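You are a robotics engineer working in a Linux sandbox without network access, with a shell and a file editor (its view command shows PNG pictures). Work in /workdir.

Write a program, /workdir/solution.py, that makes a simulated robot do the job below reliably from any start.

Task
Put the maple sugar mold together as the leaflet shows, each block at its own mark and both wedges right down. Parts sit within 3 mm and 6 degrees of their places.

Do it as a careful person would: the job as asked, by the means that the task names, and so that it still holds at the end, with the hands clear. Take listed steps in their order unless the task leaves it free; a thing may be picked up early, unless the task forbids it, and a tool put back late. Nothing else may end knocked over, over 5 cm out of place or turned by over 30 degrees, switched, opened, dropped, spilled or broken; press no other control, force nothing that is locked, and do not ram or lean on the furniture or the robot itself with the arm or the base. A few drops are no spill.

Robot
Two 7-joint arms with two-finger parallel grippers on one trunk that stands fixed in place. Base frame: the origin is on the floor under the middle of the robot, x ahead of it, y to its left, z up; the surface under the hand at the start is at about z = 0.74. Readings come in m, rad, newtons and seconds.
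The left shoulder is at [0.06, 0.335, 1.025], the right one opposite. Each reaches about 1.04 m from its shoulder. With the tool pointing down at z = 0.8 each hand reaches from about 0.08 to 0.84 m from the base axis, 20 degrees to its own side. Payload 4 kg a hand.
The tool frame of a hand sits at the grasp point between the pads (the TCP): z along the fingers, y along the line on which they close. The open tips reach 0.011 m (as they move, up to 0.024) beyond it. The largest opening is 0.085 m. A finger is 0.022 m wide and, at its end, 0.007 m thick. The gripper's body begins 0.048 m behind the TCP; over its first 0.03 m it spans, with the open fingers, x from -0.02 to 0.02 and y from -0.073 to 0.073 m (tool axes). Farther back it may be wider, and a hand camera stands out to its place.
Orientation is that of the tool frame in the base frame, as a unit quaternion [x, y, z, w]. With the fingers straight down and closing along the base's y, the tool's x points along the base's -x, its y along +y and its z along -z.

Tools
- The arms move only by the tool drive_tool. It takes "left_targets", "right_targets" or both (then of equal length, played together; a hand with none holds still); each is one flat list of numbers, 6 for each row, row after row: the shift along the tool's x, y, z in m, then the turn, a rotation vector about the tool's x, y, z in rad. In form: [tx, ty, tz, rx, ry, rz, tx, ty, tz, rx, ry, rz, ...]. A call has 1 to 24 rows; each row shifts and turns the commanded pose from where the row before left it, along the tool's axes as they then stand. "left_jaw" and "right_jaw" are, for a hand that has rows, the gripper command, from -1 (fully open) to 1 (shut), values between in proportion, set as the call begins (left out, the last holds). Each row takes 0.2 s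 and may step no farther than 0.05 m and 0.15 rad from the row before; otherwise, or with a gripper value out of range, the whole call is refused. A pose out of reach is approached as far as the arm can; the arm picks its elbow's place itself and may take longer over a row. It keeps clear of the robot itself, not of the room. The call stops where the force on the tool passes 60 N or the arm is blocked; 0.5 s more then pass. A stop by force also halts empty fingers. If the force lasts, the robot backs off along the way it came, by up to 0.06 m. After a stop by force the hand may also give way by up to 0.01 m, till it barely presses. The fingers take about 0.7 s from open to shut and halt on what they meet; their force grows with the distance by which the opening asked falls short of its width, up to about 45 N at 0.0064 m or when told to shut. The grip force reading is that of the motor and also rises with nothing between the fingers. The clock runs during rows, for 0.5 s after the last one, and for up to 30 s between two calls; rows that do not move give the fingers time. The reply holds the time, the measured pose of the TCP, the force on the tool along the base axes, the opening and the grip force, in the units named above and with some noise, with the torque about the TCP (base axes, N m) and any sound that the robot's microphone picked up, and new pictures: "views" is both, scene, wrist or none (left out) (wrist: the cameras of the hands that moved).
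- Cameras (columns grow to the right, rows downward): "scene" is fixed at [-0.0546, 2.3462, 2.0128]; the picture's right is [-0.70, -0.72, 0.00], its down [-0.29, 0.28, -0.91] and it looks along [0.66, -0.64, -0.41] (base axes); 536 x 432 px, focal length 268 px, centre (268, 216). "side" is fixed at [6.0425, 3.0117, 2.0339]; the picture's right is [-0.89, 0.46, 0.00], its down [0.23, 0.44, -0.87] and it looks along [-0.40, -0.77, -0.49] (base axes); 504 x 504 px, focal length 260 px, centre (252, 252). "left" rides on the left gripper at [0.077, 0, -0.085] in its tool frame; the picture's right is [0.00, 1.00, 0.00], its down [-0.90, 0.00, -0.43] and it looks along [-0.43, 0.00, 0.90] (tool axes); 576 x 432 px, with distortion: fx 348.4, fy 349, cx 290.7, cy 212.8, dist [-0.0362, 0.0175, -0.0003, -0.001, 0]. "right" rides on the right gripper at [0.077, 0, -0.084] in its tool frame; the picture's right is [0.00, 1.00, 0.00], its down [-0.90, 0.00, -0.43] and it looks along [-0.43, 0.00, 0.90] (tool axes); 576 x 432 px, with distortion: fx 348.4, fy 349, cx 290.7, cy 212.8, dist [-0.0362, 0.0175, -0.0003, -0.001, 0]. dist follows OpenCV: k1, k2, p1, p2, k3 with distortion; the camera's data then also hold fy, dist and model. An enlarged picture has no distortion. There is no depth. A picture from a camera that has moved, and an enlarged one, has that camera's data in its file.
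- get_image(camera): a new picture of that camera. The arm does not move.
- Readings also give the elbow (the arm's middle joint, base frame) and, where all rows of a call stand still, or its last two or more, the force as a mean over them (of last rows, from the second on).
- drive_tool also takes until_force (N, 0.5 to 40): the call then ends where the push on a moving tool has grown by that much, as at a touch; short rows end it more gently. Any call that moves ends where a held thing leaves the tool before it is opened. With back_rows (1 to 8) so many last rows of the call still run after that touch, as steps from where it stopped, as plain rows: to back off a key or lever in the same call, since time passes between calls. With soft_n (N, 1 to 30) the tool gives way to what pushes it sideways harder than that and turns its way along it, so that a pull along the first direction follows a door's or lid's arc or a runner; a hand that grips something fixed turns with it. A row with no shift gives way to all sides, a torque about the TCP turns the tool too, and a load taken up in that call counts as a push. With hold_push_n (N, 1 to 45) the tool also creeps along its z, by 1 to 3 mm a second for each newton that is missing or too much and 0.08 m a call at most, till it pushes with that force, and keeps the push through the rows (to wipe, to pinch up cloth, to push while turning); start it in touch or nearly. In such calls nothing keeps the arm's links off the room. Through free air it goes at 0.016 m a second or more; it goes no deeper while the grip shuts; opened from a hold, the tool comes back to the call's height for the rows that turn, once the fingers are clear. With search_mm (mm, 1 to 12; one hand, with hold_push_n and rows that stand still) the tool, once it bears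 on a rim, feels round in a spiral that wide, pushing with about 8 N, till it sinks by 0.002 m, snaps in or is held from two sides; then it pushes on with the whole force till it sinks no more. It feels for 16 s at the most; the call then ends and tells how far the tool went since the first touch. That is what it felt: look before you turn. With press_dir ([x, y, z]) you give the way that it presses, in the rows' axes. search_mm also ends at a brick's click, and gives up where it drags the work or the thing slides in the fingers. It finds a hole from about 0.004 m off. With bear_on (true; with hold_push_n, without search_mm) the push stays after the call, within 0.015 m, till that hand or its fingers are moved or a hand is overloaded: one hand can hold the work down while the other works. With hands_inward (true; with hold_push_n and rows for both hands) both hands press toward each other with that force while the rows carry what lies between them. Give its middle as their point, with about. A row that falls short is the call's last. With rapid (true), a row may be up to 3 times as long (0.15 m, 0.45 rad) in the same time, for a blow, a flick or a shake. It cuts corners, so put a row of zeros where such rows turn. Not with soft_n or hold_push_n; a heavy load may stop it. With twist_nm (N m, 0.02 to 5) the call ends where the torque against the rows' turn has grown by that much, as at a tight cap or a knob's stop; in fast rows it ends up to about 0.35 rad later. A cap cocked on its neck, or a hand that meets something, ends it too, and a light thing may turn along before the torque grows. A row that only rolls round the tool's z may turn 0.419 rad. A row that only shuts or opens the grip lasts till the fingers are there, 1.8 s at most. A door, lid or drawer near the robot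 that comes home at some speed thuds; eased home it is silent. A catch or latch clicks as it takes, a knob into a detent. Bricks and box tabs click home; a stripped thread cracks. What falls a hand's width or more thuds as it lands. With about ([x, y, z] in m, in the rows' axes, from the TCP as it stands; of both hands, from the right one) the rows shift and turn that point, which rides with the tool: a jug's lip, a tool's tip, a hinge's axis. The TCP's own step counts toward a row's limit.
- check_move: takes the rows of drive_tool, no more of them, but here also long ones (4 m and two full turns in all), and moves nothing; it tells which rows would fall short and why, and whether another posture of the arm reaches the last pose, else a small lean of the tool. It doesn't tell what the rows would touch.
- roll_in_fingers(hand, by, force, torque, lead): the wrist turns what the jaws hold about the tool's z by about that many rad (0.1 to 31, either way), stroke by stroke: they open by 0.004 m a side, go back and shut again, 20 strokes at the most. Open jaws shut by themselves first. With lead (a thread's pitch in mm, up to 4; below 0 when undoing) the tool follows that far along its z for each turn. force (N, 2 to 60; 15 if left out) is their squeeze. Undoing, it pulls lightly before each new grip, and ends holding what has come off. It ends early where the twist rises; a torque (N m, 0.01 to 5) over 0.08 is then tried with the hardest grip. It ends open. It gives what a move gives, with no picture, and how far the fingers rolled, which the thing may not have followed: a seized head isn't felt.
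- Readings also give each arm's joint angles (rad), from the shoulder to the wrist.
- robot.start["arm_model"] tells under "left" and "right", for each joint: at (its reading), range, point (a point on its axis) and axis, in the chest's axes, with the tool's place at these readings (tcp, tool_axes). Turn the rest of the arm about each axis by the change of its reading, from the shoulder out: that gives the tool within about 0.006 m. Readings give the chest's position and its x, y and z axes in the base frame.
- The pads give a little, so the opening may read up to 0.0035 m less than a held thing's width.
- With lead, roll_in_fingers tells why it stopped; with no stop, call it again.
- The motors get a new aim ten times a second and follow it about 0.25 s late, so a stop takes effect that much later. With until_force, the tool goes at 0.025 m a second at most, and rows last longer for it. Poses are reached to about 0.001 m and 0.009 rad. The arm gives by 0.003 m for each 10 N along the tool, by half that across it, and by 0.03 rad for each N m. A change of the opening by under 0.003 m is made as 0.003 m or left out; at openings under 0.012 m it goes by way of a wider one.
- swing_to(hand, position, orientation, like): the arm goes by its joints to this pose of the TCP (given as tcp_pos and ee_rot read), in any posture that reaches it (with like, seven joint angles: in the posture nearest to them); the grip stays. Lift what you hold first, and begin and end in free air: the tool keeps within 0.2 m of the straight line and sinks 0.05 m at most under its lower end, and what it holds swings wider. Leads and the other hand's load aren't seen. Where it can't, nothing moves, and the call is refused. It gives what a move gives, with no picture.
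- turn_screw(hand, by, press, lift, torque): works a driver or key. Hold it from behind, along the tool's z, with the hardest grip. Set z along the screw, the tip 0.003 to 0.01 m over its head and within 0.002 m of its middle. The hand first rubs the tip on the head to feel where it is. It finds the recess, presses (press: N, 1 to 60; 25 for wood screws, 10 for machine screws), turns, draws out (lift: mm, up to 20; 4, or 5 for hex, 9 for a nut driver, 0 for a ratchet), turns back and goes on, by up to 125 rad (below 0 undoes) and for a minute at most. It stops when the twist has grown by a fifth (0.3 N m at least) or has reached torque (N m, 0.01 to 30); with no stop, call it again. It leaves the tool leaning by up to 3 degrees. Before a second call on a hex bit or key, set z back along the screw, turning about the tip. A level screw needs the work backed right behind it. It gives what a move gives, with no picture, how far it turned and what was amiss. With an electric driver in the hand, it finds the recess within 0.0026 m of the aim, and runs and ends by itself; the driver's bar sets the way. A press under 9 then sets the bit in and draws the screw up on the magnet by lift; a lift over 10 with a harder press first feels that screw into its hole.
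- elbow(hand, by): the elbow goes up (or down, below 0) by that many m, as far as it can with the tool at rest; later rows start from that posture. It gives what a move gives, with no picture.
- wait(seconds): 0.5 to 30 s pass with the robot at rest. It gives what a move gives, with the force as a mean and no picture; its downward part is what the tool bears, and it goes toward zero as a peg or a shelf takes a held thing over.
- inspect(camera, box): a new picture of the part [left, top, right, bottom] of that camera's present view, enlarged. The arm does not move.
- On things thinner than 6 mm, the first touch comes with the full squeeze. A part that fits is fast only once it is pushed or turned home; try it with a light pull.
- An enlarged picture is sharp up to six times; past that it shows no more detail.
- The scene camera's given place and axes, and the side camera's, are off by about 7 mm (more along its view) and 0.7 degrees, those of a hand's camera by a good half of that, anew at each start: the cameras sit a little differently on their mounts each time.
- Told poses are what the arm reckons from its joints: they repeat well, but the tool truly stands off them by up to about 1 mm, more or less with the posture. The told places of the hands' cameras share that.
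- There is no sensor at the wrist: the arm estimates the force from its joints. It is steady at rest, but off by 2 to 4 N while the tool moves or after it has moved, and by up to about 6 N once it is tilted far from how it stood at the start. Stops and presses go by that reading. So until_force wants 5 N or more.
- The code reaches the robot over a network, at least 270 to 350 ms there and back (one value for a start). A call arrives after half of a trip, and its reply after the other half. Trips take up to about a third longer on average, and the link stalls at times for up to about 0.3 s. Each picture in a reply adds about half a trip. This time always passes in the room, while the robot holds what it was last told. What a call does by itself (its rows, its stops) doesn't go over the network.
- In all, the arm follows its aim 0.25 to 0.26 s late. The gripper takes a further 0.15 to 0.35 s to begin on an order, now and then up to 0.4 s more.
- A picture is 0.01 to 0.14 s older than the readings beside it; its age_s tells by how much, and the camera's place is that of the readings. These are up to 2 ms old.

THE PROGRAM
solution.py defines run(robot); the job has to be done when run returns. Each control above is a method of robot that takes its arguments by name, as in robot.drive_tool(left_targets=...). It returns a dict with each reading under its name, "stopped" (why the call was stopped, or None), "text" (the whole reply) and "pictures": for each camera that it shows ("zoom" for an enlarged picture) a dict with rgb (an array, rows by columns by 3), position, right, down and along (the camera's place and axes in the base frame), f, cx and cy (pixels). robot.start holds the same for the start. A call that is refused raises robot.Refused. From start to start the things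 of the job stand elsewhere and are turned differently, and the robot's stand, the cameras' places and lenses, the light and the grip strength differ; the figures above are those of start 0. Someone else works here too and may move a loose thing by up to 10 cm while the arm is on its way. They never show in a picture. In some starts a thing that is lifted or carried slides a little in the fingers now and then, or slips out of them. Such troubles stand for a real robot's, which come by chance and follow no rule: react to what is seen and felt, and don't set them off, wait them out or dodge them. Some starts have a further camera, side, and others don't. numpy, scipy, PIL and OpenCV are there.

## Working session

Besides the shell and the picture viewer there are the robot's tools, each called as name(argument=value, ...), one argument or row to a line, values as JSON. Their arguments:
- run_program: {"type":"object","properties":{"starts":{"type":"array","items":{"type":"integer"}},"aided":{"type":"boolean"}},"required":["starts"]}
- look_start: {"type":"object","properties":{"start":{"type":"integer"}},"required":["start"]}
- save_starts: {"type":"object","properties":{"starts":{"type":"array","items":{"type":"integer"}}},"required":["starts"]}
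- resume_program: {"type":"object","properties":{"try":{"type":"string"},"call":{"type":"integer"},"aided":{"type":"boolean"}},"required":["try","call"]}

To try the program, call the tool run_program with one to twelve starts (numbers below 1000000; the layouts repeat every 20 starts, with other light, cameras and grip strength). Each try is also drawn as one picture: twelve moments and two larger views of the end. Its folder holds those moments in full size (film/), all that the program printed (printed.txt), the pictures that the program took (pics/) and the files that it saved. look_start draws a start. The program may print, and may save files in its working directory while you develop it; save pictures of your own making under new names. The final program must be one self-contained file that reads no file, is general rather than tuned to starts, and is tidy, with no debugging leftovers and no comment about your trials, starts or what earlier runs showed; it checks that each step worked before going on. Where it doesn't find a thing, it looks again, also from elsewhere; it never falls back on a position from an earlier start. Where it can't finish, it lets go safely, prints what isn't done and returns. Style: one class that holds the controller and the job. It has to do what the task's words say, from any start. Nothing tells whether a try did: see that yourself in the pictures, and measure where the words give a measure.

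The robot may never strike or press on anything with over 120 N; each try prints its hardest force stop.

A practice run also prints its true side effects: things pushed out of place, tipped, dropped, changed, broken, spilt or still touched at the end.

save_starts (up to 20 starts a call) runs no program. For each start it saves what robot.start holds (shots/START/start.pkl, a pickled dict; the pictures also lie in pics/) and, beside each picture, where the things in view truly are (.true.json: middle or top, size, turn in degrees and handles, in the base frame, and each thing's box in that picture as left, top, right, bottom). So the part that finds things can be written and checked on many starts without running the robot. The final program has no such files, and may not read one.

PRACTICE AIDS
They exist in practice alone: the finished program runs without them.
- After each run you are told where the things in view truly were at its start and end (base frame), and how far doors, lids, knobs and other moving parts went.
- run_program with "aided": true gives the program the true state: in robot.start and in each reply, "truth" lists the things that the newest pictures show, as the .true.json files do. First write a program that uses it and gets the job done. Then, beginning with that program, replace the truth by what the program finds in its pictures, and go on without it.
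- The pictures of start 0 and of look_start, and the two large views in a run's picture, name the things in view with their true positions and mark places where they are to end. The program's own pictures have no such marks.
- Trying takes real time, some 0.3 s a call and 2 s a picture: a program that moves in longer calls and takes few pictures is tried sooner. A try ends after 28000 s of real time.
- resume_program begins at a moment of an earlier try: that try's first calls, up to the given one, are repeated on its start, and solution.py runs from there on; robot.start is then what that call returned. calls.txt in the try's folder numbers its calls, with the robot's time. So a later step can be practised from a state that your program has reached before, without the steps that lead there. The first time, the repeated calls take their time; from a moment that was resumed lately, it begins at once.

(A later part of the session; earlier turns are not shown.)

```bash
cd /workdir && sed -n 1,520p src/e_job.py
```

```text
# ---------------------------------------------------------------- the job

TABLE = 0.74                    # about the table's height; it is measured at the base
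BENCH_GAP, BENCH_HEIGHT = 0.04, 0.31
HOVER = 0.07                    # from this far behind a grasp the hand looks at the part
PARKED = {hand: shift(0.38, 0.42 * way, 1.02) @ turn('z', 1.2 * way) @ DOWN for hand, way in HANDS.items()}
USUAL_JOINTS = np.array([-0.6, 0.2, -0.4, 1.8, 0.1, 1.2, 2.1])      # of a parked arm, with room at every joint
OTHER = {'left': 'right', 'right': 'left'}

# Survey views for the left hand, mirrored for the right: aim x and y, distance, and heading and lean in degrees.
TOURS = [
    [(0.60, 0.34, 0.43, 12, 22), (0.60, 0.0, 0.40, -12, 34), (0.59, 0.0, 0.38, 35, 12), (0.58, 0.0, 0.36, 85, 25),
     (0.60, 0.33, 0.42, 70, 30)],
    [(0.44, 0.32, 0.40, 30, 5), (0.72, 0.44, 0.36, 35, 25), (0.70, 0.06, 0.36, 5, 28), (0.44, 0.0, 0.36, -75, 25),
     (0.42, 0.0, 0.34, 120, 12), (0.52, 0.44, 0.40, 110, 20)],
]


class MoldBuilder:
    """Finds the parts with the hand cameras and sets them into the mold, one by one, looking at every step.

    A step that goes wrong raises RuntimeError; the job then backs off, looks round and takes it up again.
    """

    def __init__(self, robot):
        self.robot, self.tool = robot, {}
        self.note(robot.start)
        pictures = robot.start['pictures']
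        self.told_mount = {hand: inverse(self.tool[hand]) @ self.camera_pose(pictures[hand]) for hand in HANDS}
        self.mount, self.picture_size = dict(self.told_mount), pictures['left']['rgb'].shape[:2]
        self.aim, self.held, self.active = dict(self.tool), dict.fromkeys(HANDS), 'right'
        self.things, self.steps = [], leaflet_steps()
        self.table, self.outline, self.left_edge = TABLE, None, np.inf
        self.mold_lost, self.base_moves, self.trouble_spot, self.setbacks = True, 0, None, 0
        self.rng, self.done = np.random.default_rng(0), False

    # ------------------------------------------------------------ what is known

    @property
    def base(self):
        return next((thing for thing in self.things if thing.kind == 'base'), None)

    def add(self, kind, pose):
        self.things.append(Record(kind=kind, shape=SHAPES[kind], pose=pose, seat=None))

    def forget(self, thing):
        self.things = [other for other in self.things if other is not thing]

    def at_seat(self, name):
        return next((thing for thing in self.things if thing.seat and thing.seat.name == name), None)

    def open_seats(self):
        """The empty seats of the first step that is not finished."""
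        empty = ([seat for seat in step if not self.at_seat(seat.name)] for step in self.steps)
        return next(filter(None, empty), [])

    def mold(self):
        return [self.base, *(thing for thing in self.things if thing.seat)] if self.base else []

    def mold_shape(self):
        into = inverse(self.base.pose)
        return joined('mold', [(thing.shape, into @ thing.pose) for thing in self.mold()])

    def loose(self):
        """The things that are neither part of the mold nor in a hand."""
        taken = (*self.mold(), *self.held.values())
        return [thing for thing in self.things if not any(thing is other for other in taken)]

    def bodies(self, *left_out):
        """Everything that stands on the table, as pairs of shape and pose."""
        return [(thing.shape, thing.pose) for thing in self.mold() + self.loose()
                if not any(thing is other for other in left_out)]

    def carried(self, hand):
        thing = self.held[hand]
        return [(thing.shape, thing.pose)] if thing else []

    def hand_body(self, hand):
        return [(hand_at(self.gap(hand)).whole, self.tool[hand])]

    def missing(self):
        counts = {kind: count - sum(thing.kind == kind for thing in self.things) for kind, count in STOCK.items()}
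        return {kind: count for kind, count in counts.items() if count}

    def all_known(self):
        """Whether the mold and every part are accounted for."""
        return not self.mold_lost and set(self.missing()) <= set(FITTINGS)

    def move_mold(self, pose):
        """Notes a new pose of the base, and so of all that sits on it."""
        change = pose @ inverse(self.base.pose)
        for thing in self.mold():
            thing.pose = change @ thing.pose

    def seat_pose(self, seat):
        """Where the seat is now, going by the parts that it fits into."""
        into, mates = inverse(self.base.pose), filter(None, map(self.at_seat, seat.mates))
        twists = [twist_between(seat.pose, into @ mate.pose @ inverse(mate.seat.pose) @ seat.pose) for mate in mates]
        return self.base.pose @ nudged(seat.pose, np.mean(twists or [np.zeros(6)], 0) * [1, seat.follow, 1, 1, 1, 1])

    def offset_from(self, seat, thing):
        """How far the thing's corners stand off the seat, along the base's axes, in the nearest of its like poses."""
        places = apply(self.seat_pose(seat), thing.shape.corners)
        offsets = [(apply(thing.pose @ same, thing.shape.corners) - places) @ self.base.pose[:3, :3]
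                   for same in SYMMETRIES[thing.kind]]
        return min(offsets, key=lambda offset: np.abs(offset).sum())

    def sits_in(self, seat, thing):
        offset = self.offset_from(seat, thing)
        return offset[:, 2].mean() < 0.002 and np.abs(offset).max() < 0.004

    def started_part(self):
        """A loose part that stands in its seat and only wants pressing home, and that seat."""
        for thing, seat in itertools.product(self.loose(), self.open_seats()):
            if seat.release and seat.kind == thing.kind:
                offset = np.abs(self.offset_from(seat, thing))
                if offset[:, :2].mean(0).max() < 0.005 and offset.max() < seat.release + 0.012:
                    return thing, seat
        return None

    def room_for_hand(self, pose, gap, others):
        """How far the hand keeps from the others, from the table, and from the bench at the table's left end."""
        hand = hand_at(gap).whole
        _, y, z = apply(pose, hand.frame).T
        bench = np.maximum(self.left_edge + BENCH_GAP - y, z - self.table - BENCH_HEIGHT).min()
        return min(room_around(hand, pose, others), z.min() - self.table, bench)

    def room_for_part(self, shape, pose, others):
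        return min(room_around(shape, pose, others), apply(pose, shape.corners)[:, 2].min() - self.table)

    def room_to_edge(self, shape, pose):
        """How far the shape keeps from the table's edge."""
        return -(apply(pose, shape.corners)[:, :2] @ self.outline[:, :2].T + self.outline[:, 2]).max()

    # ------------------------------------------------------------ moving

    def note(self, reply):
        self.readings = reply
        for hand in HANDS:
            rotation = Rotation.from_quat(reply[f'{hand}_ee_rot']).as_matrix()
            self.tool[hand] = pose_of(reply[f'{hand}_tcp_pos'], rotation)

    def gap(self, hand):
        return self.readings[f'{hand}_finger_gap']

    def check_holds(self):
        """Moves the held things along with the hands, and makes sure that they are still there."""
        for hand, thing in self.held.items():
            if thing:
                thing.pose = self.tool[hand] @ thing.grip
                if self.gap(hand) < thing.width - 0.0045:
                    self.held[hand], self.active = None, hand
                    self.forget(thing)
                    raise RuntimeError(f'the {thing.kind} slipped out of the {hand} hand')

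    def drive(self, hand, poses, gap=None, **options):
        """Drives through the poses until something stops the hand or it falls short."""
        self.active, rows = hand, rows_through([self.aim[hand], *poses])
        if gap is not None:
            options[f'{hand}_jaw'] = float(np.clip(1 - 2 * gap / WIDEST, -1, 1))
        for first in range(0, len(rows), 24):
            options[f'{hand}_targets'] = np.ravel(rows[first:first + 24]).tolist()
            self.note(self.robot.drive_tool(**options))
            asked = poses[:first + 24][-1]
            self.follow_aim(hand, asked)
            self.check_holds()
            if self.readings['stopped'] or not self.is_near(hand, asked):
                return

    def is_near(self, hand, pose):
        distance, angle = apart(self.tool[hand], pose)
        return distance < 0.02 and angle < 0.15

    def follow_aim(self, hand, asked):
        """Keeps track of the commanded pose, from which rows count; the tool itself scatters round it."""
        error = twist_between(asked, self.tool[hand])
        lost = self.readings['stopped'] or np.linalg.norm(error[:3]) > 0.004 or np.linalg.norm(error[3:]) > 0.05
        self.aim[hand] = nudged(asked, error * (1 if lost else 0.2))

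    def set_gap(self, hand, gap):
        self.drive(hand, [self.aim[hand]], gap)

    def settle(self, hand, target):
        """Goes gently to a nearby pose."""
        for _ in range(2):
            self.drive(hand, glide(self.aim[hand], target, step=0.012, swivel=0.05))
            if apart(self.tool[hand], target)[0] < 0.0015:
                return

    def feel_toward(self, hand, target, force, step=0.002):
        """Moves straight toward the target until something pushes back, and tells how far it still is."""
        self.drive(hand, glide(self.aim[hand], target, step=step), until_force=force)
        return apart(self.tool[hand], target)[0]

    def feel_round(self, hand):
        """Feels round for the opening on whose rim the held part stands, and pushes it in."""
        down = -self.tool[hand][2, :3]
        self.drive(hand, [self.aim[hand]], hold_push_n=10, search_mm=2.5, press_dir=down.tolist())
        self.aim[hand] = self.tool[hand]

    def spins(self, hand, target):
        """The turns about the vertical that lead to the target and keep the last joint in its range."""
        start, roll = self.tool[hand], wrist_angles(hand, target)[2]
        shortest = wrapped(heading(target) - heading(start))
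        swing = wrapped(bearing(hand, target) - bearing(hand, start))
        now = self.readings[f'{hand}_joint angles'][6]
        rough = [swing - HANDS[hand] * (end - now) for end in roll + 2 * np.pi * np.arange(-1, 2) if abs(end) < 3.3]
        return sorted((spin + wrapped(shortest - spin) for spin in rough), key=abs)

    def can_follow(self, hand, way, then=()):
        """Asks the robot whether the arm can go along the way, and then through some more poses."""
        stride = int(np.ceil(len(way) / (24 - len(then))))
        rows = rows_through([self.aim[hand], *way[::-stride][::-1], *then])
        try:
            return 'fall short' not in self.robot.check_move(**{f'{hand}_targets': np.ravel(rows).tolist()})['text']
        except self.robot.Refused:
            return False

    def can_work_at(self, hand, pose, before):
        """Whether the arm can get to the pose by way of the one before it, with some turn of the wrist to spare."""
        start, then = self.tool[hand], [pose, pose @ turn('z', 0.1), pose @ turn('z', -0.1)]
        vias = [[before], [upright(raised(start, 0.05)), upright(before), before]]
        return any(self.can_follow(hand, way_through([start, *corners], spin), then)
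                   for corners in vias for spin in self.spins(hand, before))

    def clear_ways(self, hand, target, gap):
        """Ways on which the hand and what it holds keep clear of everything: the low and roomy ones first."""
        start, thing = self.tool[hand], self.held[hand]
        others = self.bodies() + self.hand_body(OTHER[hand]) + self.carried(OTHER[hand])
        opening = max(self.gap(hand), gap or 0)

        def room(pose):
            least = self.room_for_hand(pose, opening, others)
            return min(least, self.room_for_part(thing.shape, pose @ thing.grip, others)) if thing else least

        def aloft(pose, height, inward):
            pose = raised(pose, max(height - pose[2, 3], 0))
            wrist = wrist_from(hand, pose)
            spare = np.hypot(*wrist[:2]) - np.sqrt(max((ARM_LENGTH - 0.008) ** 2 - wrist[2] ** 2, 0.1))
            return raised(pose, -max(spare, inward), unit(wrist * [1, 1, 0])) if height > 0 else pose

        needed, tight = min(0.015, 0.9 * room(start), 0.9 * room(target)), []
        styles = ((0, False), (0, True), (0.06, False), (0.15, False), (0.1, True))
        for (inward, erect), spin in itertools.product(styles, self.spins(hand, target)):
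            for height in [0] * (not inward) + list(self.table + np.arange(0.07, 0.32, 0.02)):
                up, over = aloft(start, height, inward), aloft(target, height, inward)
                across = [aloft(upright(pose), height, inward) for pose in (start, target)] if erect else []
                way = way_through([start, up, *across, over, target], spin)
                tight.append((min(map(room, way)), way))
                if tight[-1][0] >= needed:
                    yield tight.pop()[1]
                    break
        tight.sort(key=lambda entry: -entry[0])
        yield from (way for least, way in tight[:8] if least > min(needed, 0.002) - 0.002)

    def try_travel(self, hand, target, gap=None):
        """Goes to the target if there is a clear way that the arm can follow, and tells whether there was."""
        way = next((way for way in self.clear_ways(hand, target, gap) if self.can_follow(hand, way)), None)
        if way:
            self.drive(hand, way, gap)
            if not self.is_near(hand, target):
                raise RuntimeError(f'the {hand} hand was held up on its way')
        return bool(way)

    def travel(self, hand, target, gap=None):
        if not self.try_travel(hand, target, gap):
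            raise RuntimeError(f'there is no clear way for the {hand} hand')

    def back_off(self, hand, distance):
        """Draws an empty hand back along its fingers, and lifts a full one straight up."""
        tool = self.tool[hand]
        target = raised(tool, distance) if self.held[hand] else tool @ shift(z=-distance)
        self.drive(hand, glide(self.aim[hand], target, step=0.012))

    def park(self, hand):
        """Takes the hand out of the way. There an arm that is wound up swings back into its usual posture."""
        rest = PARKED[hand]
        if self.is_near(hand, rest):
            return
        if not self.try_travel(hand, rest):
            self.travel(hand, pose_of(rest[:3, 3], self.tool[hand][:3, :3]))
        if not self.is_near(hand, rest) or np.abs(self.readings[f'{hand}_joint angles'] - USUAL_JOINTS).max() > 1.5:
            self.note(self.robot.swing_to(hand=hand, position=rest[:3, 3].tolist(), like=USUAL_JOINTS.tolist(),
                                          orientation=Rotation.from_matrix(rest[:3, :3]).as_quat().tolist()))
            self.aim[hand] = self.tool[hand]
            self.check_holds()

    def unwind(self):
        """Parks an arm whose wrist has flipped over, and so brings it back into its usual posture."""
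        for hand in (self.active, OTHER[self.active]):
            if self.readings[f'{hand}_joint angles'][5] < 0:
                self.park(hand)

    # ------------------------------------------------------------ looking over the table

    @staticmethod
    def camera_pose(picture):
        axes = np.array([picture['right'], picture['down'], picture['along']]).T
        return pose_of(picture['position'], Rotation.from_matrix(axes).as_matrix())

    def picture(self, hand):
        """A picture from the hand at rest. The camera's told axes give the tool's turn finer than the readings do."""
        self.note(self.robot.wait(seconds=0.5))
        picture = self.robot.inspect(camera=hand, box=[0, 0, *self.picture_size[::-1]])['pictures']['zoom']
        tool = self.tool[hand]
        tool[:3, :3] = self.camera_pose(picture)[:3, :3] @ self.told_mount[hand][:3, :3].T
        self.check_holds()
        return Record(image=cv2.GaussianBlur(picture['rgb'].astype(np.float32), (0, 0), 0.7), shares=None,
                      hand=hand, tool=tool, hand_bodies=[(hand_at(self.gap(hand)).jaws, tool)],
                      camera=tool @ self.mount[hand], focal=picture['f'],
                      centre=np.array([picture['cx'], picture['cy']]) - 0.5)

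    def viewpoint(self, hand, point, distance, yaw, lean):
        """The tool pose from which the hand's camera looks at the point."""
        camera = shift(*point) @ turn('z', yaw) @ turn('y', -lean) @ DOWN @ turn('z', np.pi / 2) @ shift(z=-distance)
        return camera @ inverse(self.mount[hand])

    def look_from(self, hand, poses):
        """A list with the view from the first of the poses that the hand can get to; empty if it gets to none."""
        self.park(OTHER[hand])
        poses = [pose for pose in poses if self.room_for_hand(pose, WIDEST, self.bodies()) > 0.025]
        if not any(self.try_travel(hand, pose, None if self.held[hand] else WIDEST) for pose in poses[:8]):
            return []
        view = self.picture(hand)
        view.hand_bodies += self.carried(hand)
        return [view]

    def survey(self, views=()):
        """Looks over the table, from further places if need be, until every part is accounted for."""
        views, scatter = list(views), 0.015 * bool(self.setbacks)
        for hand in HANDS:
            self.park(hand)
        for stations in TOURS:
            for (hand, way), (x, y, distance, yaw, lean) in itertools.product(reversed(HANDS.items()), stations):
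                aim = np.array([x, y * way, self.table]) + self.rng.normal(size=3) * (scatter, scatter, 0)
                views += self.look_from(hand, [self.viewpoint(hand, aim, distance, yaw * way * DEG, lean * DEG)])
            if not self.base:
                hull = table_outline(views, self.table)
                self.outline, self.left_edge = hull.equations, hull.max_bound[1]
            self.take_stock(views, (0.2, -0.72), (1.05, 0.72), 0.02 + 0.04 * bool(self.setbacks))
            if self.all_known():
                return

    def look_round(self, spot):
        """Looks closely at a spot on the table from several sides, and takes stock there."""
        point, views = np.array([*spot[:2], self.table + 0.02]), []
        sides = (((-55, -40, -25), (28, 38)), ((25, 40), (8, 18, 28, 40)), ((70, 55, 40), (28, 38)))
        for hand in sorted(HANDS, key=lambda hand: np.linalg.norm(point - SHOULDER[hand]) + bool(self.held[hand]) / 4):
            ahead = np.arctan2(*(point - SHOULDER[hand])[1::-1])
            for swings, leans in sides if len(views) < 2 else ():
                poses = [self.viewpoint(hand, point, distance, ahead + swing * HANDS[hand] * DEG, lean * DEG)
                         for swing, lean, distance in itertools.product(swings, leans, (0.32, 0.27))]
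                views += self.look_from(hand, [pose for pose in poses if strain(hand, pose) < 1.8])
        if views:
            self.take_stock(views, point[:2] - 0.22, point[:2] + 0.22, 0.07)
        return views

    def take_stock(self, views, low, high, headroom):
        """Checks the known things against the views, and searches them for the rest between two corners."""
        def search_space():
            return colour_space(views, (*low, self.table + 0.002), (*high, self.table + 0.07 + headroom), headroom)

        def in_view(shape, pose):
            return sum(share_in_view(view, shape, pose) for view in views) > 1.5

        space = search_space()
        if not self.base:
            for pose in find(views, space, SHAPES['base'], 1, []):
                self.set_up(views, pose)
                space = search_space()
        elif self.mold_lost or in_view(self.base.shape, self.base.pose):
            self.find_mold(views, space)
        if self.mold_lost:
            return
        for thing in self.loose():
            if in_view(thing.shape, thing.pose):
                fit = best_fit(views, thing.shape, thing.pose, self.bodies(thing))
                if fit.merit > 0.6:
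                    thing.pose = fit.pose
                elif thing.kind not in FITTINGS:
                    self.forget(thing)
        self.seek_missing(views, space)
        strays = [thing for thing in self.mold()[1:] if self.all_known() and self.left_its_seat(views, thing)]
        for thing in strays:
            self.forget(thing)
        if strays:
            self.seek_missing(views, space)

    def seek_missing(self, views, space):
        """Searches the views for what is missing. A loose part that turns out to sit in a seat counts as set in."""
        for kind, count in self.missing().items():
            seats = [self.seat_pose(seat) for seat in self.open_seats() if seat.kind == kind]
            hints = [raised(pose, height) for pose in seats for height in (0, 0.012, 0.024)]
            for pose in find(views, space, SHAPES[kind], count, self.bodies(), hints):
                self.add(kind, pose)
        for seat in itertools.chain(*self.steps):
            for thing in self.loose():
                if seat.kind == thing.kind and not self.at_seat(seat.name) and self.sits_in(seat, thing):
                    self.mark_seated(thing, seat)

    def set_up(self, views, base):
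        """Learns the cameras' true mounts from the views of the base, and the table's height and outline."""
        twists, base = calibrate(views, base, TABLE)
        self.mount = {hand: nudged(self.mount[hand], twists[hand]) for hand in HANDS}
        for view in views:
            view.camera = view.tool @ self.mount[view.hand]
        self.add('base', base)
        self.table, self.mold_lost = base[2, 3], False

    def find_mold(self, views, space):
        """Finds the base with all that sits on it: where it was, or else anywhere in the space."""
        shape, others = self.mold_shape(), self.bodies(*self.mold())
        fit = best_fit(views, shape, levelled(self.base.pose), others)
        poses = [fit.pose] if fit.merit > 0.5 else find(views, space, shape, 1, others)
        self.mold_lost = not poses
        for pose in poses:
            self.move_mold(pose)

    def mark_seated(self, thing, seat):
        thing.pose, thing.seat = self.seat_pose(seat), seat

    def fit_in_seat(self, views, thing, seat):
        spread = [0.001, 0.001, 0.003, 0.01, 0.01, 0.01]
        return fit_pose(views, thing.shape, self.seat_pose(seat), spread, self.bodies(thing))

    def left_its_seat(self, views, thing):
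        """Whether the views, which are taken from afar, clearly show a seated part to be gone or displaced."""
        fit = self.fit_in_seat(best_views(views, thing.shape, thing.pose, 3), thing, thing.seat)
        shifted = np.abs(apply(fit.pose, thing.shape.middle) - apply(thing.pose, thing.shape.middle)).max() > 0.006
        return fit.count > 150 and (fit.support < 0.5 or shifted)

    # ------------------------------------------------------------ close looks

    def see_thing(self, view, thing, slack, others):
        """Finds a thing again near where it was, and tells the turn by which it had been mistaken."""
        shape, depth = thing.shape, slack / 2 + 0.0005
        fits = [fit_pose([view], shape, thing.pose, [wide, wide, depth, 5 * depth, 5 * depth, 12 * wide], others)
                for wide in sorted({0.002, slack})]
        best, mistake = max(fits, key=lambda fit: fit.support), np.eye(4)
        if slack > 0.003:
            best, mistake = turned_right([view], shape, best, others)
        if best.support < 0.5:
            raise RuntimeError(f'the {thing.kind} is not where it was')
        thing.pose = best.pose
        return mistake

    def see_held(self, view, thing):
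        """Measures how the thing lies in the fingers, searching ever farther if it has slid."""
        others, pads = self.bodies(), shift(z=tip_depth(thing.width) - 0.007)
        best = kept = fit_pose([view], thing.shape, view.tool @ thing.grip, [0.0015] * 3 + [0.02] * 3, others)

        def merit(fit):
            return fit.support + 0.04 * (fit is kept) - min(0.6 * apart(kept.pose, fit.pose)[1], 0.2)

        for good, slides in ((0.8, itertools.product((0,), (0, 0.005), (0, -7, 7, -15, 15))),
                             (0.6, itertools.product((0, -0.008, 0.008), (0, 0.007, 0.014), range(-45, 46, 10)))):
            if best.support < good:
                guesses = (view.tool @ shift(x, 0, z) @ pads @ turn('y', angle * DEG) @ inverse(pads) @ thing.grip
                           for x, z, angle in slides)
                fits = [fit_pose([view], thing.shape, guess, [0.003] * 3 + [0.04] * 3, others) for guess in guesses]
                fits = [fit for fit in fits if fit.count > 0.5 * kept.count]
                best = max([best, *fits], key=merit)
        if best.support < 0.4:
            raise RuntimeError(f'the {thing.kind} cannot be made out in the hand')
        thing.pose, thing.grip = best.pose, inverse(view.tool) @ best.pose

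    def see_mold(self, view, seat=None):
        """Finds the mold as a whole, and then the parts that the seat fits into."""
        mold, whole, guess = self.mold(), self.mold_shape(), levelled(self.base.pose)
        others = self.bodies(*mold) + self.carried(view.hand)
        fit = fit_pose([view], whole, guess, [0.002] * 3 + [0.003, 0.003, 0.012], others)
        if fit.support < 0.7:
            wider = fit_pose([view], whole, guess, [0.006, 0.006, 0.002, 0.003, 0.003, 0.04], others)
            fit = max(fit, wider, key=lambda each: each.support)
        if fit.support < 0.45:
            raise RuntimeError('the mold is not where it was')
        self.move_mold(fit.pose)
        for mate in filter(None, map(self.at_seat, seat.mates if seat else ())):
            rest = self.bodies(mate) + self.carried(view.hand)
            play = 0.002 if mate.kind == 'yoke' else 0.0006
            spread = [play, play, 0.0002, 0.002, 0.002, 0.005]
            fit = fit_pose([view], mate.shape, self.seat_pose(mate.seat), spread, rest)
            if fit.support < 0.55 and fit.count > 100:
                raise RuntimeError(f'the {mate.seat.name} is out of its seat')
            mate.pose = fit.pose

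    # ------------------------------------------------------------ planning
    # A station is a pose of a part at which a hand takes it or leaves it. A plan is a grasp that suits some stations.

    def pick_station(self, pose):
        return Record(pose=pose, lift=0.6 * HOVER, plays=(0.011, 0.007, 0.004), margin=None, cost=0)

    def seat_stations(self, thing):
        return [Record(pose=self.seat_pose(seat) @ same, lift=seat.gates[0, 0] + 0.02, plays=(0.005, 0.003),
                       margin=None, cost=0, seat=seat, same=same)
                for seat in self.open_seats() if seat.kind == thing.kind for same in SYMMETRIES[thing.kind]]

    def table_stations(self, thing):
        """Random places on the table: the more upright, the lower and the nearer to the open seats, the better."""
        stations, goal = [], self.seat_pose(self.open_seats()[0]) if self.open_seats() else thing.pose
        for resting, _ in itertools.product(RESTINGS, range(250)):
            x, y, yaw = self.rng.uniform((0.32, -0.5, -np.pi), (0.72, 0.5, np.pi))
            corners = apply(resting, thing.shape.corners)
            pose = shift(x, y, self.table - corners[:, 2].min()) @ turn('z', yaw) @ resting
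            cost = 3 * apart(pose, goal)[0] + 2 * (1 - resting[2, 2]) + 20 * np.ptp(corners[:, 2])
            if self.room_to_edge(thing.shape, pose) > 0.05:
                stations.append(Record(pose=pose, lift=0.03, plays=(0.006, 0.003), margin=0.03, cost=cost))
        return stations

    def options(self, thing, *stations):
        """Plans for the thing that are within the arms' range at these stations. A held thing keeps its grasp."""
        hands = [hand for hand in HANDS if self.held[hand] is thing]
        if hands:
            grasps = Record(poses=inverse(thing.grip)[None], widths=[thing.width], costs=np.zeros(1))
            return self.plans_with(thing, grasps, hands, stations)
        return self.plans_with(thing, grasps_for(thing.kind), HANDS, stations)

    def plans_with(self, thing, grasps, hands, stations):
```

```bash
cd /workdir && sed -n 520,970p src/e_job.py
```

```text
    def plans_with(self, thing, grasps, hands, stations):
        """The easiest of these grasps for each hand. After setbacks, chance has a say so that others get tried."""
        plans = []
        for hand in hands:
            cost = grasps.costs + self.rng.random(len(grasps.costs)) * min(self.setbacks, 3) * 0.4
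            for station in stations:
                tools = station.pose @ grasps.poses
                effort = (strain(hand, tools) + strain(hand, raised(tools, station.lift))) / 2 + station.cost
                cost = cost + np.where((tools[:, 2, 2] < -0.55) & (np.abs(tools[:, 2, 1]) < 0.55), effort, np.inf)
            plans += [Record(cost=cost[index], hand=hand, thing=thing, stations=stations, openings=None,
                             grasp=grasps.poses[index], width=grasps.widths[index])
                      for index in np.argsort(cost)[:400] if np.isfinite(cost[index])]
        return plans

    def make_room(self, plan):
        """Chooses how far to open at each station. Tight room adds to the plan's cost, and none makes it infinite."""
        thing, others, plan.openings = plan.thing, self.bodies(plan.thing), []
        least = -0.001 if thing is self.held[plan.hand] else 0.001
        for hand in (hand_at(plan.width).unpadded, hand_at(plan.width + 0.008).whole):
            if room_around(hand, plan.grasp, [(thing.shape, np.eye(4))]) < 0.002 + least:
                plan.cost = np.inf
        for station in plan.stations:
            tool = station.pose @ plan.grasp
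            if station.margin and room_around(thing.shape, station.pose, others) < station.margin:
                plan.cost = np.inf
            shut = self.room_for_hand(tool, plan.width, others) if np.isfinite(plan.cost) else -1
            if shut < least:
                plan.cost = np.inf
                return
            rooms = {play: min(shut, *(self.room_for_hand(tool @ shift(z=-back), plan.width + 2 * play, others)
                                       for back in (0, 0.02)))
                     for play in station.plays if plan.width + 2 * play < WIDEST}
            play = max(rooms, key=lambda play: min(rooms[play], 0.004) + 0.3 * play)
            tight = 400 * max(0.0045 - rooms[play], 0) + 30 * (station.plays[0] - play)
            plan.cost += tight if rooms[play] >= least else np.inf
            plan.openings.append(plan.width + 2 * play)

    def choose(self, plans):
        """The cheapest plan that has room for the hand and that the arm can follow."""
        queue = [(plan.cost, index) for index, plan in enumerate(plans)]
        heapq.heapify(queue)
        asked = 0
        while queue and asked < 12:
            index = heapq.heappop(queue)[1]
            plan = plans[index]
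            if plan.openings is None:
                self.make_room(plan)
                if np.isfinite(plan.cost):
                    heapq.heappush(queue, (plan.cost, index))
                continue
            self.park(OTHER[plan.hand])
            asked += 1
            tools = [(station.pose @ plan.grasp, station.lift) for station in plan.stations]
            if all(self.can_work_at(plan.hand, tool, raised(tool, lift)) for tool, lift in tools):
                return plan
        return None

    def plan_draw(self, thing):
        """A plan to slide the thing under the shut fingertips along a clear line, at whose end it can be gripped."""
        others, touches = self.bodies(thing), touches_on(thing.shape, thing.pose, self.rng)
        for angle in self.rng.permutation(24) * 15 * DEG:
            poses = [raised(thing.pose, step, turn('z', angle)[:3, 0]) for step in np.linspace(0, 0.045, 4)]
            rooms = [room_around(thing.shape, raised(pose, 0.004), others) for pose in poses]
            if min(rooms) < min(rooms[0], 0.003) - 0.001 or self.room_to_edge(thing.shape, poses[-1]) < 0.02:
                continue
            if self.choose(self.options(thing, self.pick_station(poses[-1]))):
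                stations = [Record(pose=pose, lift=0.02, plays=(0,), margin=None, cost=0) for pose in poses]
                plan = self.choose(self.plans_with(thing, touches, HANDS, stations))
                if plan:
                    return plan
        return None

    def plan_pass(self, thing, givers):
        """One of the givers' plans, a plan of the other hand that suits a seat, and the thing's pose as they meet."""
        takers = [plan for station in self.seat_stations(thing)
                  for plan in self.plans_with(thing, grasps_for(thing.kind), HANDS, [station])]
        if not givers or not takers:
            return None
        pairs = self.rng.integers((len(givers), len(takers)), size=(20000, 2))
        pairs = [(givers[one], takers[other]) for one, other in np.unique(pairs, axis=0)]
        pairs = [(giver, taker) for giver, taker in pairs if giver.hand != taker.hand]
        pairs.sort(key=lambda pair: pair[0].cost + pair[1].cost + 2 * self.rng.random())
        for hand in HANDS:
            if not self.held[hand]:
                self.park(hand)
        asked = 0
        for giver, taker in pairs[:4000]:
            if asked > 12 or not np.isfinite(giver.cost + taker.cost):
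                continue
            giving, taking = (hand_at(plan.width + 0.014).whole for plan in (giver, taker))
            if room_around(giving, giver.grasp, [(taking, taker.grasp)], 0.011) < 0.01:
                continue
            for plan in (giver, taker):
                if plan.openings is None:
                    self.make_room(plan)
            meeting = self.meeting_pose(giver, taker) if np.isfinite(giver.cost + taker.cost) else None
            if meeting is not None:
                asked += 1
                tools = [(plan.hand, meeting @ plan.grasp) for plan in (giver, taker)]
                if all(self.can_work_at(hand, tool, tool @ shift(z=-HOVER)) for hand, tool in tools):
                    return giver, taker, meeting
        return None

    def meeting_pose(self, giver, taker):
        """A pose in the air, low over free table, at which both hands hold the thing at ease."""
        shape, count, others = giver.thing.shape, 8000, self.bodies(giver.thing)
        poses = np.tile(np.eye(4), (count, 1, 1))
        poses[:, :3, :3] = Rotation.from_quat(self.rng.normal(size=(count, 4))).as_matrix()
        middles = self.rng.uniform((0.4, -0.25, self.table + 0.07), (0.66, 0.25, self.table + 0.2), (count, 3))
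        poses[:, :3, 3] = middles - poses[:, :3, :3] @ shape.middle
        cost = 8 * middles[:, 2] + (np.abs(apply(inverse(self.base.pose), middles)[:, :2]) < (0.17, 0.1)).all(1)
        for plan in (giver, taker):
            tools = poses @ plan.grasp
            own_side = HANDS[plan.hand] * (wrist_from(plan.hand, tools) + SHOULDER[plan.hand] - middles)[:, 1]
            cost = cost + (strain(plan.hand, tools) + strain(plan.hand, tools @ shift(z=-HOVER))) / 2
            cost = cost + 30 * np.maximum(0.14 - own_side, 0)
        for pose in poses[np.argsort(cost)[:min(40, np.isfinite(cost).sum())]]:
            rooms = [self.room_for_hand(pose @ plan.grasp @ shift(z=-back), plan.width + 0.014, others)
                     for plan in (giver, taker) for back in (0, HOVER)]
            if min(*rooms, self.room_for_part(shape, pose, others)) > 0.02:
                return pose
        return None

    # ------------------------------------------------------------ picking and placing

    def hover_over(self, plan, opening, others):
        """Goes to where the hand sees the thing between its open jaws, and tells the turn by which it was mistaken."""
        poses = [plan.thing.pose @ plan.grasp @ shift(z=-share * HOVER) for share in (1, 0.8, 0.6)]
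        hover = next((pose for pose in poses if np.isfinite(strain(plan.hand, pose))), poses[-1])
        self.travel(plan.hand, hover, opening)
        return self.see_thing(self.picture(plan.hand), plan.thing, 0.006, others)

    def close_on(self, plan, others):
        """Lines the jaws up by sight, feels forward and shuts them on the thing."""
        hand, thing, opening = plan.hand, plan.thing, self.gap(plan.hand)
        self.settle(hand, thing.pose @ plan.grasp @ shift(z=-0.03))
        self.see_thing(self.picture(hand), thing, 0.002, others)
        target = thing.pose @ plan.grasp
        self.settle(hand, target @ shift(z=-0.03))
        if self.feel_toward(hand, target, 9, 0.004) > 0.003:
            raise RuntimeError(f'the fingers met something on the way to the {thing.kind}')
        self.set_gap(hand, 0)
        if abs(self.gap(hand) - plan.width + 0.001) > 0.003:
            self.set_gap(hand, opening)
            raise RuntimeError(f'the jaws did not close on the {thing.kind} as they should')
        thing.grip = inverse(self.tool[hand]) @ target @ inverse(plan.grasp)
        thing.grip[1, 3] = inverse(plan.grasp)[1, 3]
        thing.width, thing.troubles, self.held[hand] = plan.width, 0, thing

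    def grasp(self, plan):
        """Grips a thing that lies on the table. Tells False if a close look shows that the plan no longer suits it."""
        others, expected = self.bodies(plan.thing), plan.thing.pose
        self.hover_over(plan, plan.openings[0], others)
        distance, angle = apart(expected, plan.thing.pose)
        if distance > 0.005 or angle > 0.12:
            return False
        self.close_on(plan, others)
        return True

    def lift(self, hand):
        """Lifts the held thing till it is free, and looks how it lies in the fingers."""
        thing, height = self.held[hand], 0.012
        while height < 0.1 and room_around(thing.shape, raised(thing.pose, height), self.bodies()) < 0.006:
            height += 0.006
        self.drive(hand, glide(self.aim[hand], raised(self.aim[hand], height), step=0.008))
        self.see_held(self.picture(hand), thing)

    def let_go(self, hand, gap):
        self.held[hand] = None
        self.set_gap(hand, gap)
        self.back_off(hand, 0.06)

    def fetch(self):
        """Picks up a part for an open seat: in a hold that suits the seat if there is one, else in any hold."""
        wanted = [thing for thing in self.loose() if self.seat_stations(thing)]
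        if not wanted:
            raise RuntimeError(f'no part for the {self.open_seats()[0].name} is to be seen')
        mold = [(self.mold_shape(), self.base.pose)]
        wanted = [thing for thing in wanted if room_around(thing.shape, thing.pose, mold) < 0.004] or wanted
        plan = self.choose([plan for thing in wanted for station in self.seat_stations(thing)
                            for plan in self.options(thing, self.pick_station(thing.pose), station)])
        for thing in wanted if not plan else ():
            picks = self.options(thing, self.pick_station(thing.pose))
            passing = self.plan_pass(thing, picks)
            plan = passing and self.choose([passing[0]]) or self.choose([pick for pick in picks if pick.cost < np.inf])
            if plan:
                break
        if not plan:
            self.trouble_spot = wanted[0].pose[:3, 3]
            self.draw_clear(wanted[0])
            raise RuntimeError(f'the {wanted[0].kind} could not be gripped where it lay')
        if self.grasp(plan):
            self.lift(plan.hand)

    def draw_clear(self, thing):
        """Presses the shut fingertips on a thing that is hemmed in, and draws it to where it can be gripped."""
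        plan = self.plan_draw(thing)
        if plan:
            hand, start, end = plan.hand, thing.pose, plan.stations[-1].pose
            self.travel(hand, raised(start @ plan.grasp, 0.02), 0)
            self.feel_toward(hand, raised(start @ plan.grasp, -0.02), 6)
            way = glide(self.aim[hand], end @ inverse(start) @ self.aim[hand], step=0.004)
            self.drive(hand, way, hold_push_n=7, press_dir=(-self.tool[hand][2, :3]).tolist())
            self.drive(hand, glide(self.aim[hand], raised(self.tool[hand], 0.03), step=0.01))
            thing.pose = end

    def deliver(self, hand):
        """Sets the held part into a seat. If the hold suits none, the other hand takes it, or it is put down."""
        thing = self.held[hand]
        if thing.troubles < 2:
            plan = self.choose([plan for station in self.seat_stations(thing) for plan in self.options(thing, station)])
            if plan:
                return self.set_in(plan)
            passing = self.plan_pass(thing, self.options(thing))
            if passing:
                return self.hand_over(*passing)
        self.put_down(hand)

    def hand_over(self, giver, taker, meeting):
        """Passes the held thing to the other hand in the air."""
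        thing = giver.thing
        self.park(taker.hand)
        self.travel(giver.hand, meeting @ giver.grasp)
        self.see_held(self.picture(giver.hand), thing)
        others = self.bodies() + self.hand_body(giver.hand)
        mistake = self.hover_over(taker, taker.width + 0.016, others)
        taker.grasp, thing.grip = inverse(mistake) @ taker.grasp, inverse(self.tool[giver.hand]) @ thing.pose
        self.close_on(taker, others)
        self.let_go(giver.hand, giver.width + 0.012)
        self.park(giver.hand)
        self.see_held(self.picture(taker.hand), thing)

    def put_down(self, hand):
        """Sets the held thing on a free part of the table."""
        thing = self.held[hand]
        plan = self.choose([plan for station in self.table_stations(thing) for plan in self.options(thing, station)])
        if not plan:
            raise RuntimeError(f'there is no place to put the {thing.kind} down')
        target = plan.stations[0].pose @ plan.grasp
        self.travel(hand, raised(target, 0.03))
        self.feel_toward(hand, raised(target, -0.006), 7, 0.004)
        self.let_go(hand, plan.openings[0])
        self.trouble_spot = thing.pose[:3, 3]

    def lay_down(self, hand):
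        """Lowers the held thing where it is until it bears on something, and lets go."""
        self.feel_toward(hand, raised(self.aim[hand], self.table - self.aim[hand][2, 3]), 7, 0.005)
        self.let_go(hand, self.gap(hand) + 0.01)

    def sight(self, hand, seat):
        view = self.picture(hand)
        self.see_held(view, self.held[hand])
        self.see_mold(view, seat)

    def insert(self, hand, seat):
        """Lowers the held part through the seat's gates, lining it up by sight at each and feeling its way down."""
        thing, (push, proud) = self.held[hand], FITS[seat.kind]

        def tool_for(height, x=0, y=0):
            return shift(*self.base.pose[:3, :3] @ (x, y, height)) @ self.seat_pose(seat) @ inverse(thing.grip)

        def reached(floor):
            self.sight(hand, seat)
            heights = self.offset_from(seat, thing)[:, 2]
            return heights.mean() < max(floor, 0) + proud and np.ptp(heights) < 0.004

        self.travel(hand, tool_for(seat.gates[0, 0] + 0.018, *seat.gates[0, 1:]))
        self.sight(hand, seat)
        floors = [*(seat.gates[1:, 0] + 0.004), seat.release or -0.002 - push / 4000]
        for (height, *aside), floor in zip(seat.gates, floors):
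            for number in range(3):
                if number or height == seat.gates[0, 0]:
                    self.settle(hand, tool_for(height + 0.006, *aside))
                    self.sight(hand, seat)
                above, below = tool_for(height + 0.004, *aside), tool_for(height - 0.0041, *aside)
                self.settle(hand, above)
                way = swayed(glide(above, below, step=0.00025), self.base.pose[:3, 0])
                self.drive(hand, way + glide(below, tool_for(floor, *aside), step=0.002), until_force=push)
                if reached(floor):
                    break
                if seat.kind not in ('yoke', 'wedge'):
                    self.feel_round(hand)
                    if reached(floor):
                        break
            else:
                raise RuntimeError(f'the {seat.name} does not go in')

    def set_in(self, plan):
        """Sets the held part into the plan's seat and lets go."""
        hand, thing, (station,) = plan.hand, plan.thing, plan.stations
        thing.grip, thing.pose = thing.grip @ station.same, thing.pose @ station.same
        self.insert(hand, station.seat)
        self.let_go(hand, plan.openings[0])
        if not station.seat.release:
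            self.check_seat(hand, thing, station.seat)

    def press_home(self, thing, seat):
        """Presses a part that stands in its seat right down with the shut fingertips."""
        plan = self.choose(self.options(thing, self.pick_station(thing.pose)))
        if not plan:
            raise RuntimeError(f'the {seat.name} cannot be reached')

        def on_top(height):
            top = apply(self.seat_pose(seat), (0, 0, thing.shape.high[2] + height))
            return pose_of(top, (thing.pose @ plan.grasp)[:3, :3]) @ shift(z=-tip_depth(0))

        self.travel(plan.hand, on_top(0.06), 0)
        self.see_mold(self.picture(plan.hand), seat)
        self.settle(plan.hand, on_top(seat.release + 0.012))
        self.feel_toward(plan.hand, on_top(-0.006), 15)
        self.back_off(plan.hand, 0.06)
        self.set_gap(plan.hand, 0.05)
        self.check_seat(plan.hand, thing, seat)

    def check_seat(self, hand, thing, seat):
        """Looks whether the part that was just let go sits in its seat, the right way round."""
        view = self.picture(hand)
        self.see_mold(view, seat)
        fit, _ = turned_right([view], thing.shape, self.fit_in_seat([view], thing, seat), self.bodies(thing))
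        seen = Record(kind=thing.kind, shape=thing.shape, pose=fit.pose)
        if fit.count < 50 or fit.support < 0.62 or not self.sits_in(seat, seen):
            raise RuntimeError(f'the {seat.name} does not sit right')
        self.mark_seated(thing, seat)
        self.setbacks = 0

    # ------------------------------------------------------------ the base

    def base_strain(self, pose):
        """How far the seats would lie beyond easy reach of the hands on their parts' sides, with the base so."""
        worst = 0.0
        for seat in itertools.chain(*self.steps):
            side = np.mean([thing.pose[1, 3] for thing in self.things if thing.kind == seat.kind] or [0])
            offset = (pose @ seat.pose)[:2, 3] - SHOULDER['left' if side > 0 else 'right'][:2]
            worst = max(worst, np.linalg.norm(offset) - 0.67)
        return worst

    def draw_base_near(self):
        """Slides the base by its end wall to where all its seats are within easy reach."""
        base, start, others = self.base, self.base.pose, self.bodies(*self.mold())
        needed = min(0.012, room_around(base.shape, start, others) - 0.001)
        self.base_moves += 1

        def clear(one, other):
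            return all(room_around(base.shape, pose, others) > needed for pose in glide(one, other, None, 0.02, 0.1))

        def somewhere(middle, spread):
            x, y, yaw = self.rng.normal(middle, spread)
            return nudged(start, [x - start[0, 3], y - start[1, 3], 0, 0, 0, yaw])

        ends = [somewhere((0.48, 0.0, 0), (0.06, 0.05, 0.4)) for _ in range(800)]
        ends = [end for end in ends if self.base_strain(end) <= 0 and self.room_to_edge(base.shape, end) > 0.025]
        ends.sort(key=lambda end: np.dot(apart(start, end), (1, 0.1)))
        ends = [end for end in ends if room_around(base.shape, end, others) > 0.02][:25]
        stops = [start] + [somewhere((start[0, 3] - 0.05, start[1, 3], 0), (0.05, 0.015, 0.25)) for _ in range(60)]
        ways = ((stop, end) for stop in stops if clear(start, stop) for end in ends if clear(stop, end))
        for stop, end in itertools.islice(ways, 6):
            goal = Record(pose=end, lift=0.04, plays=(0.005, 0.003), margin=None, cost=0)
            plan = self.choose(self.options(base, self.pick_station(start), goal))
            if plan:
                if self.grasp(plan):
                    self.slide_base(plan, [stop, end])
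                return

    def slide_base(self, plan, corners):
        """Draws the gripped base over the table through these poses, and lets go."""
        hand, base = plan.hand, self.base
        tools = [self.aim[hand], *(corner @ inverse(base.pose) @ self.aim[hand] for corner in corners)]
        try:
            self.held[hand] = None
            self.drive(hand, [pose for ends in zip(tools, tools[1:]) for pose in glide(*ends, None, 0.01, 0.04)])
        finally:
            self.move_mold(self.tool[hand] @ base.grip)
            self.let_go(hand, plan.openings[1])
        self.see_mold(self.picture(hand))

    # ------------------------------------------------------------ the whole job

    def recover(self):
        """Backs off from where something went wrong, and looks until everything is accounted for again.

        When setbacks go on, the loose parts are all sought afresh.
        """
        spot, self.trouble_spot = self.trouble_spot, None
        for hand in (self.active, OTHER[self.active]):
            if self.tool[hand][2, 3] < self.table + 0.13:
                self.back_off(hand, 0.06)
        self.unwind()
        views = self.look_round(spot) if self.base else []
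        if self.setbacks in (4, 7):
            for thing in self.loose():
                if thing.kind not in FITTINGS:
                    self.forget(thing)
        if not self.all_known():
            self.survey(views)

    def check_whole(self):
        """Looks over the finished mold from several sides. A part that is not in its seat leaves that seat open."""
        if not self.look_round(self.base.pose[:3, 3]):
            raise RuntimeError('the finished mold cannot be looked over')
        self.done = not self.mold_lost and not self.open_seats()

    def advance(self):
        """Does what the state of things calls for next."""
        if self.trouble_spot is not None:
            return self.recover()
        self.unwind()
        holders = [hand for hand in HANDS if self.held[hand]]
        if self.mold_lost:
            self.survey()
            if self.mold_lost:
                raise RuntimeError('the base is not to be seen')
        elif holders:
            self.deliver(holders[0])
        elif not self.open_seats():
            self.check_whole()
        elif self.started_part():
            self.press_home(*self.started_part())
        elif len(self.mold()) == 1 and self.base_moves < 3 and self.base_strain(self.base.pose) > 0.015:
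            self.draw_base_near()
        else:
            self.fetch()

    def clear_hands(self):
        """Puts down whatever is still held, and draws both hands away."""
        for hand in (self.active, OTHER[self.active]):
            for step in (self.put_down, self.lay_down, self.park):
                if self.held[hand] or step == self.park:
                    with suppress(RuntimeError, self.robot.Refused):
                        step(hand)

    def build(self):
        """Works on until the mold is whole or setbacks follow each other without end, and says how it stands."""
        for _ in range(160):
            if self.done or self.setbacks > 9:
                break
            try:
                self.advance()
            except (RuntimeError, self.robot.Refused) as trouble:
                print(f'Setback: {trouble}.')
                self.setbacks += 1
                if self.trouble_spot is None:
                    self.trouble_spot = (self.tool[self.active] @ shift(z=0.03))[:3, 3]
                for thing in filter(None, self.held.values()):
                    thing.troubles += 1
        self.clear_hands()
        empty = [seat.name for seat in itertools.chain(*self.steps) if not self.at_seat(seat.name)]
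        print('The mold is put together.' if self.done else f'Not done: {", ".join(empty) or "the last check"}.')


def run(robot):
    MoldBuilder(robot).build()
```

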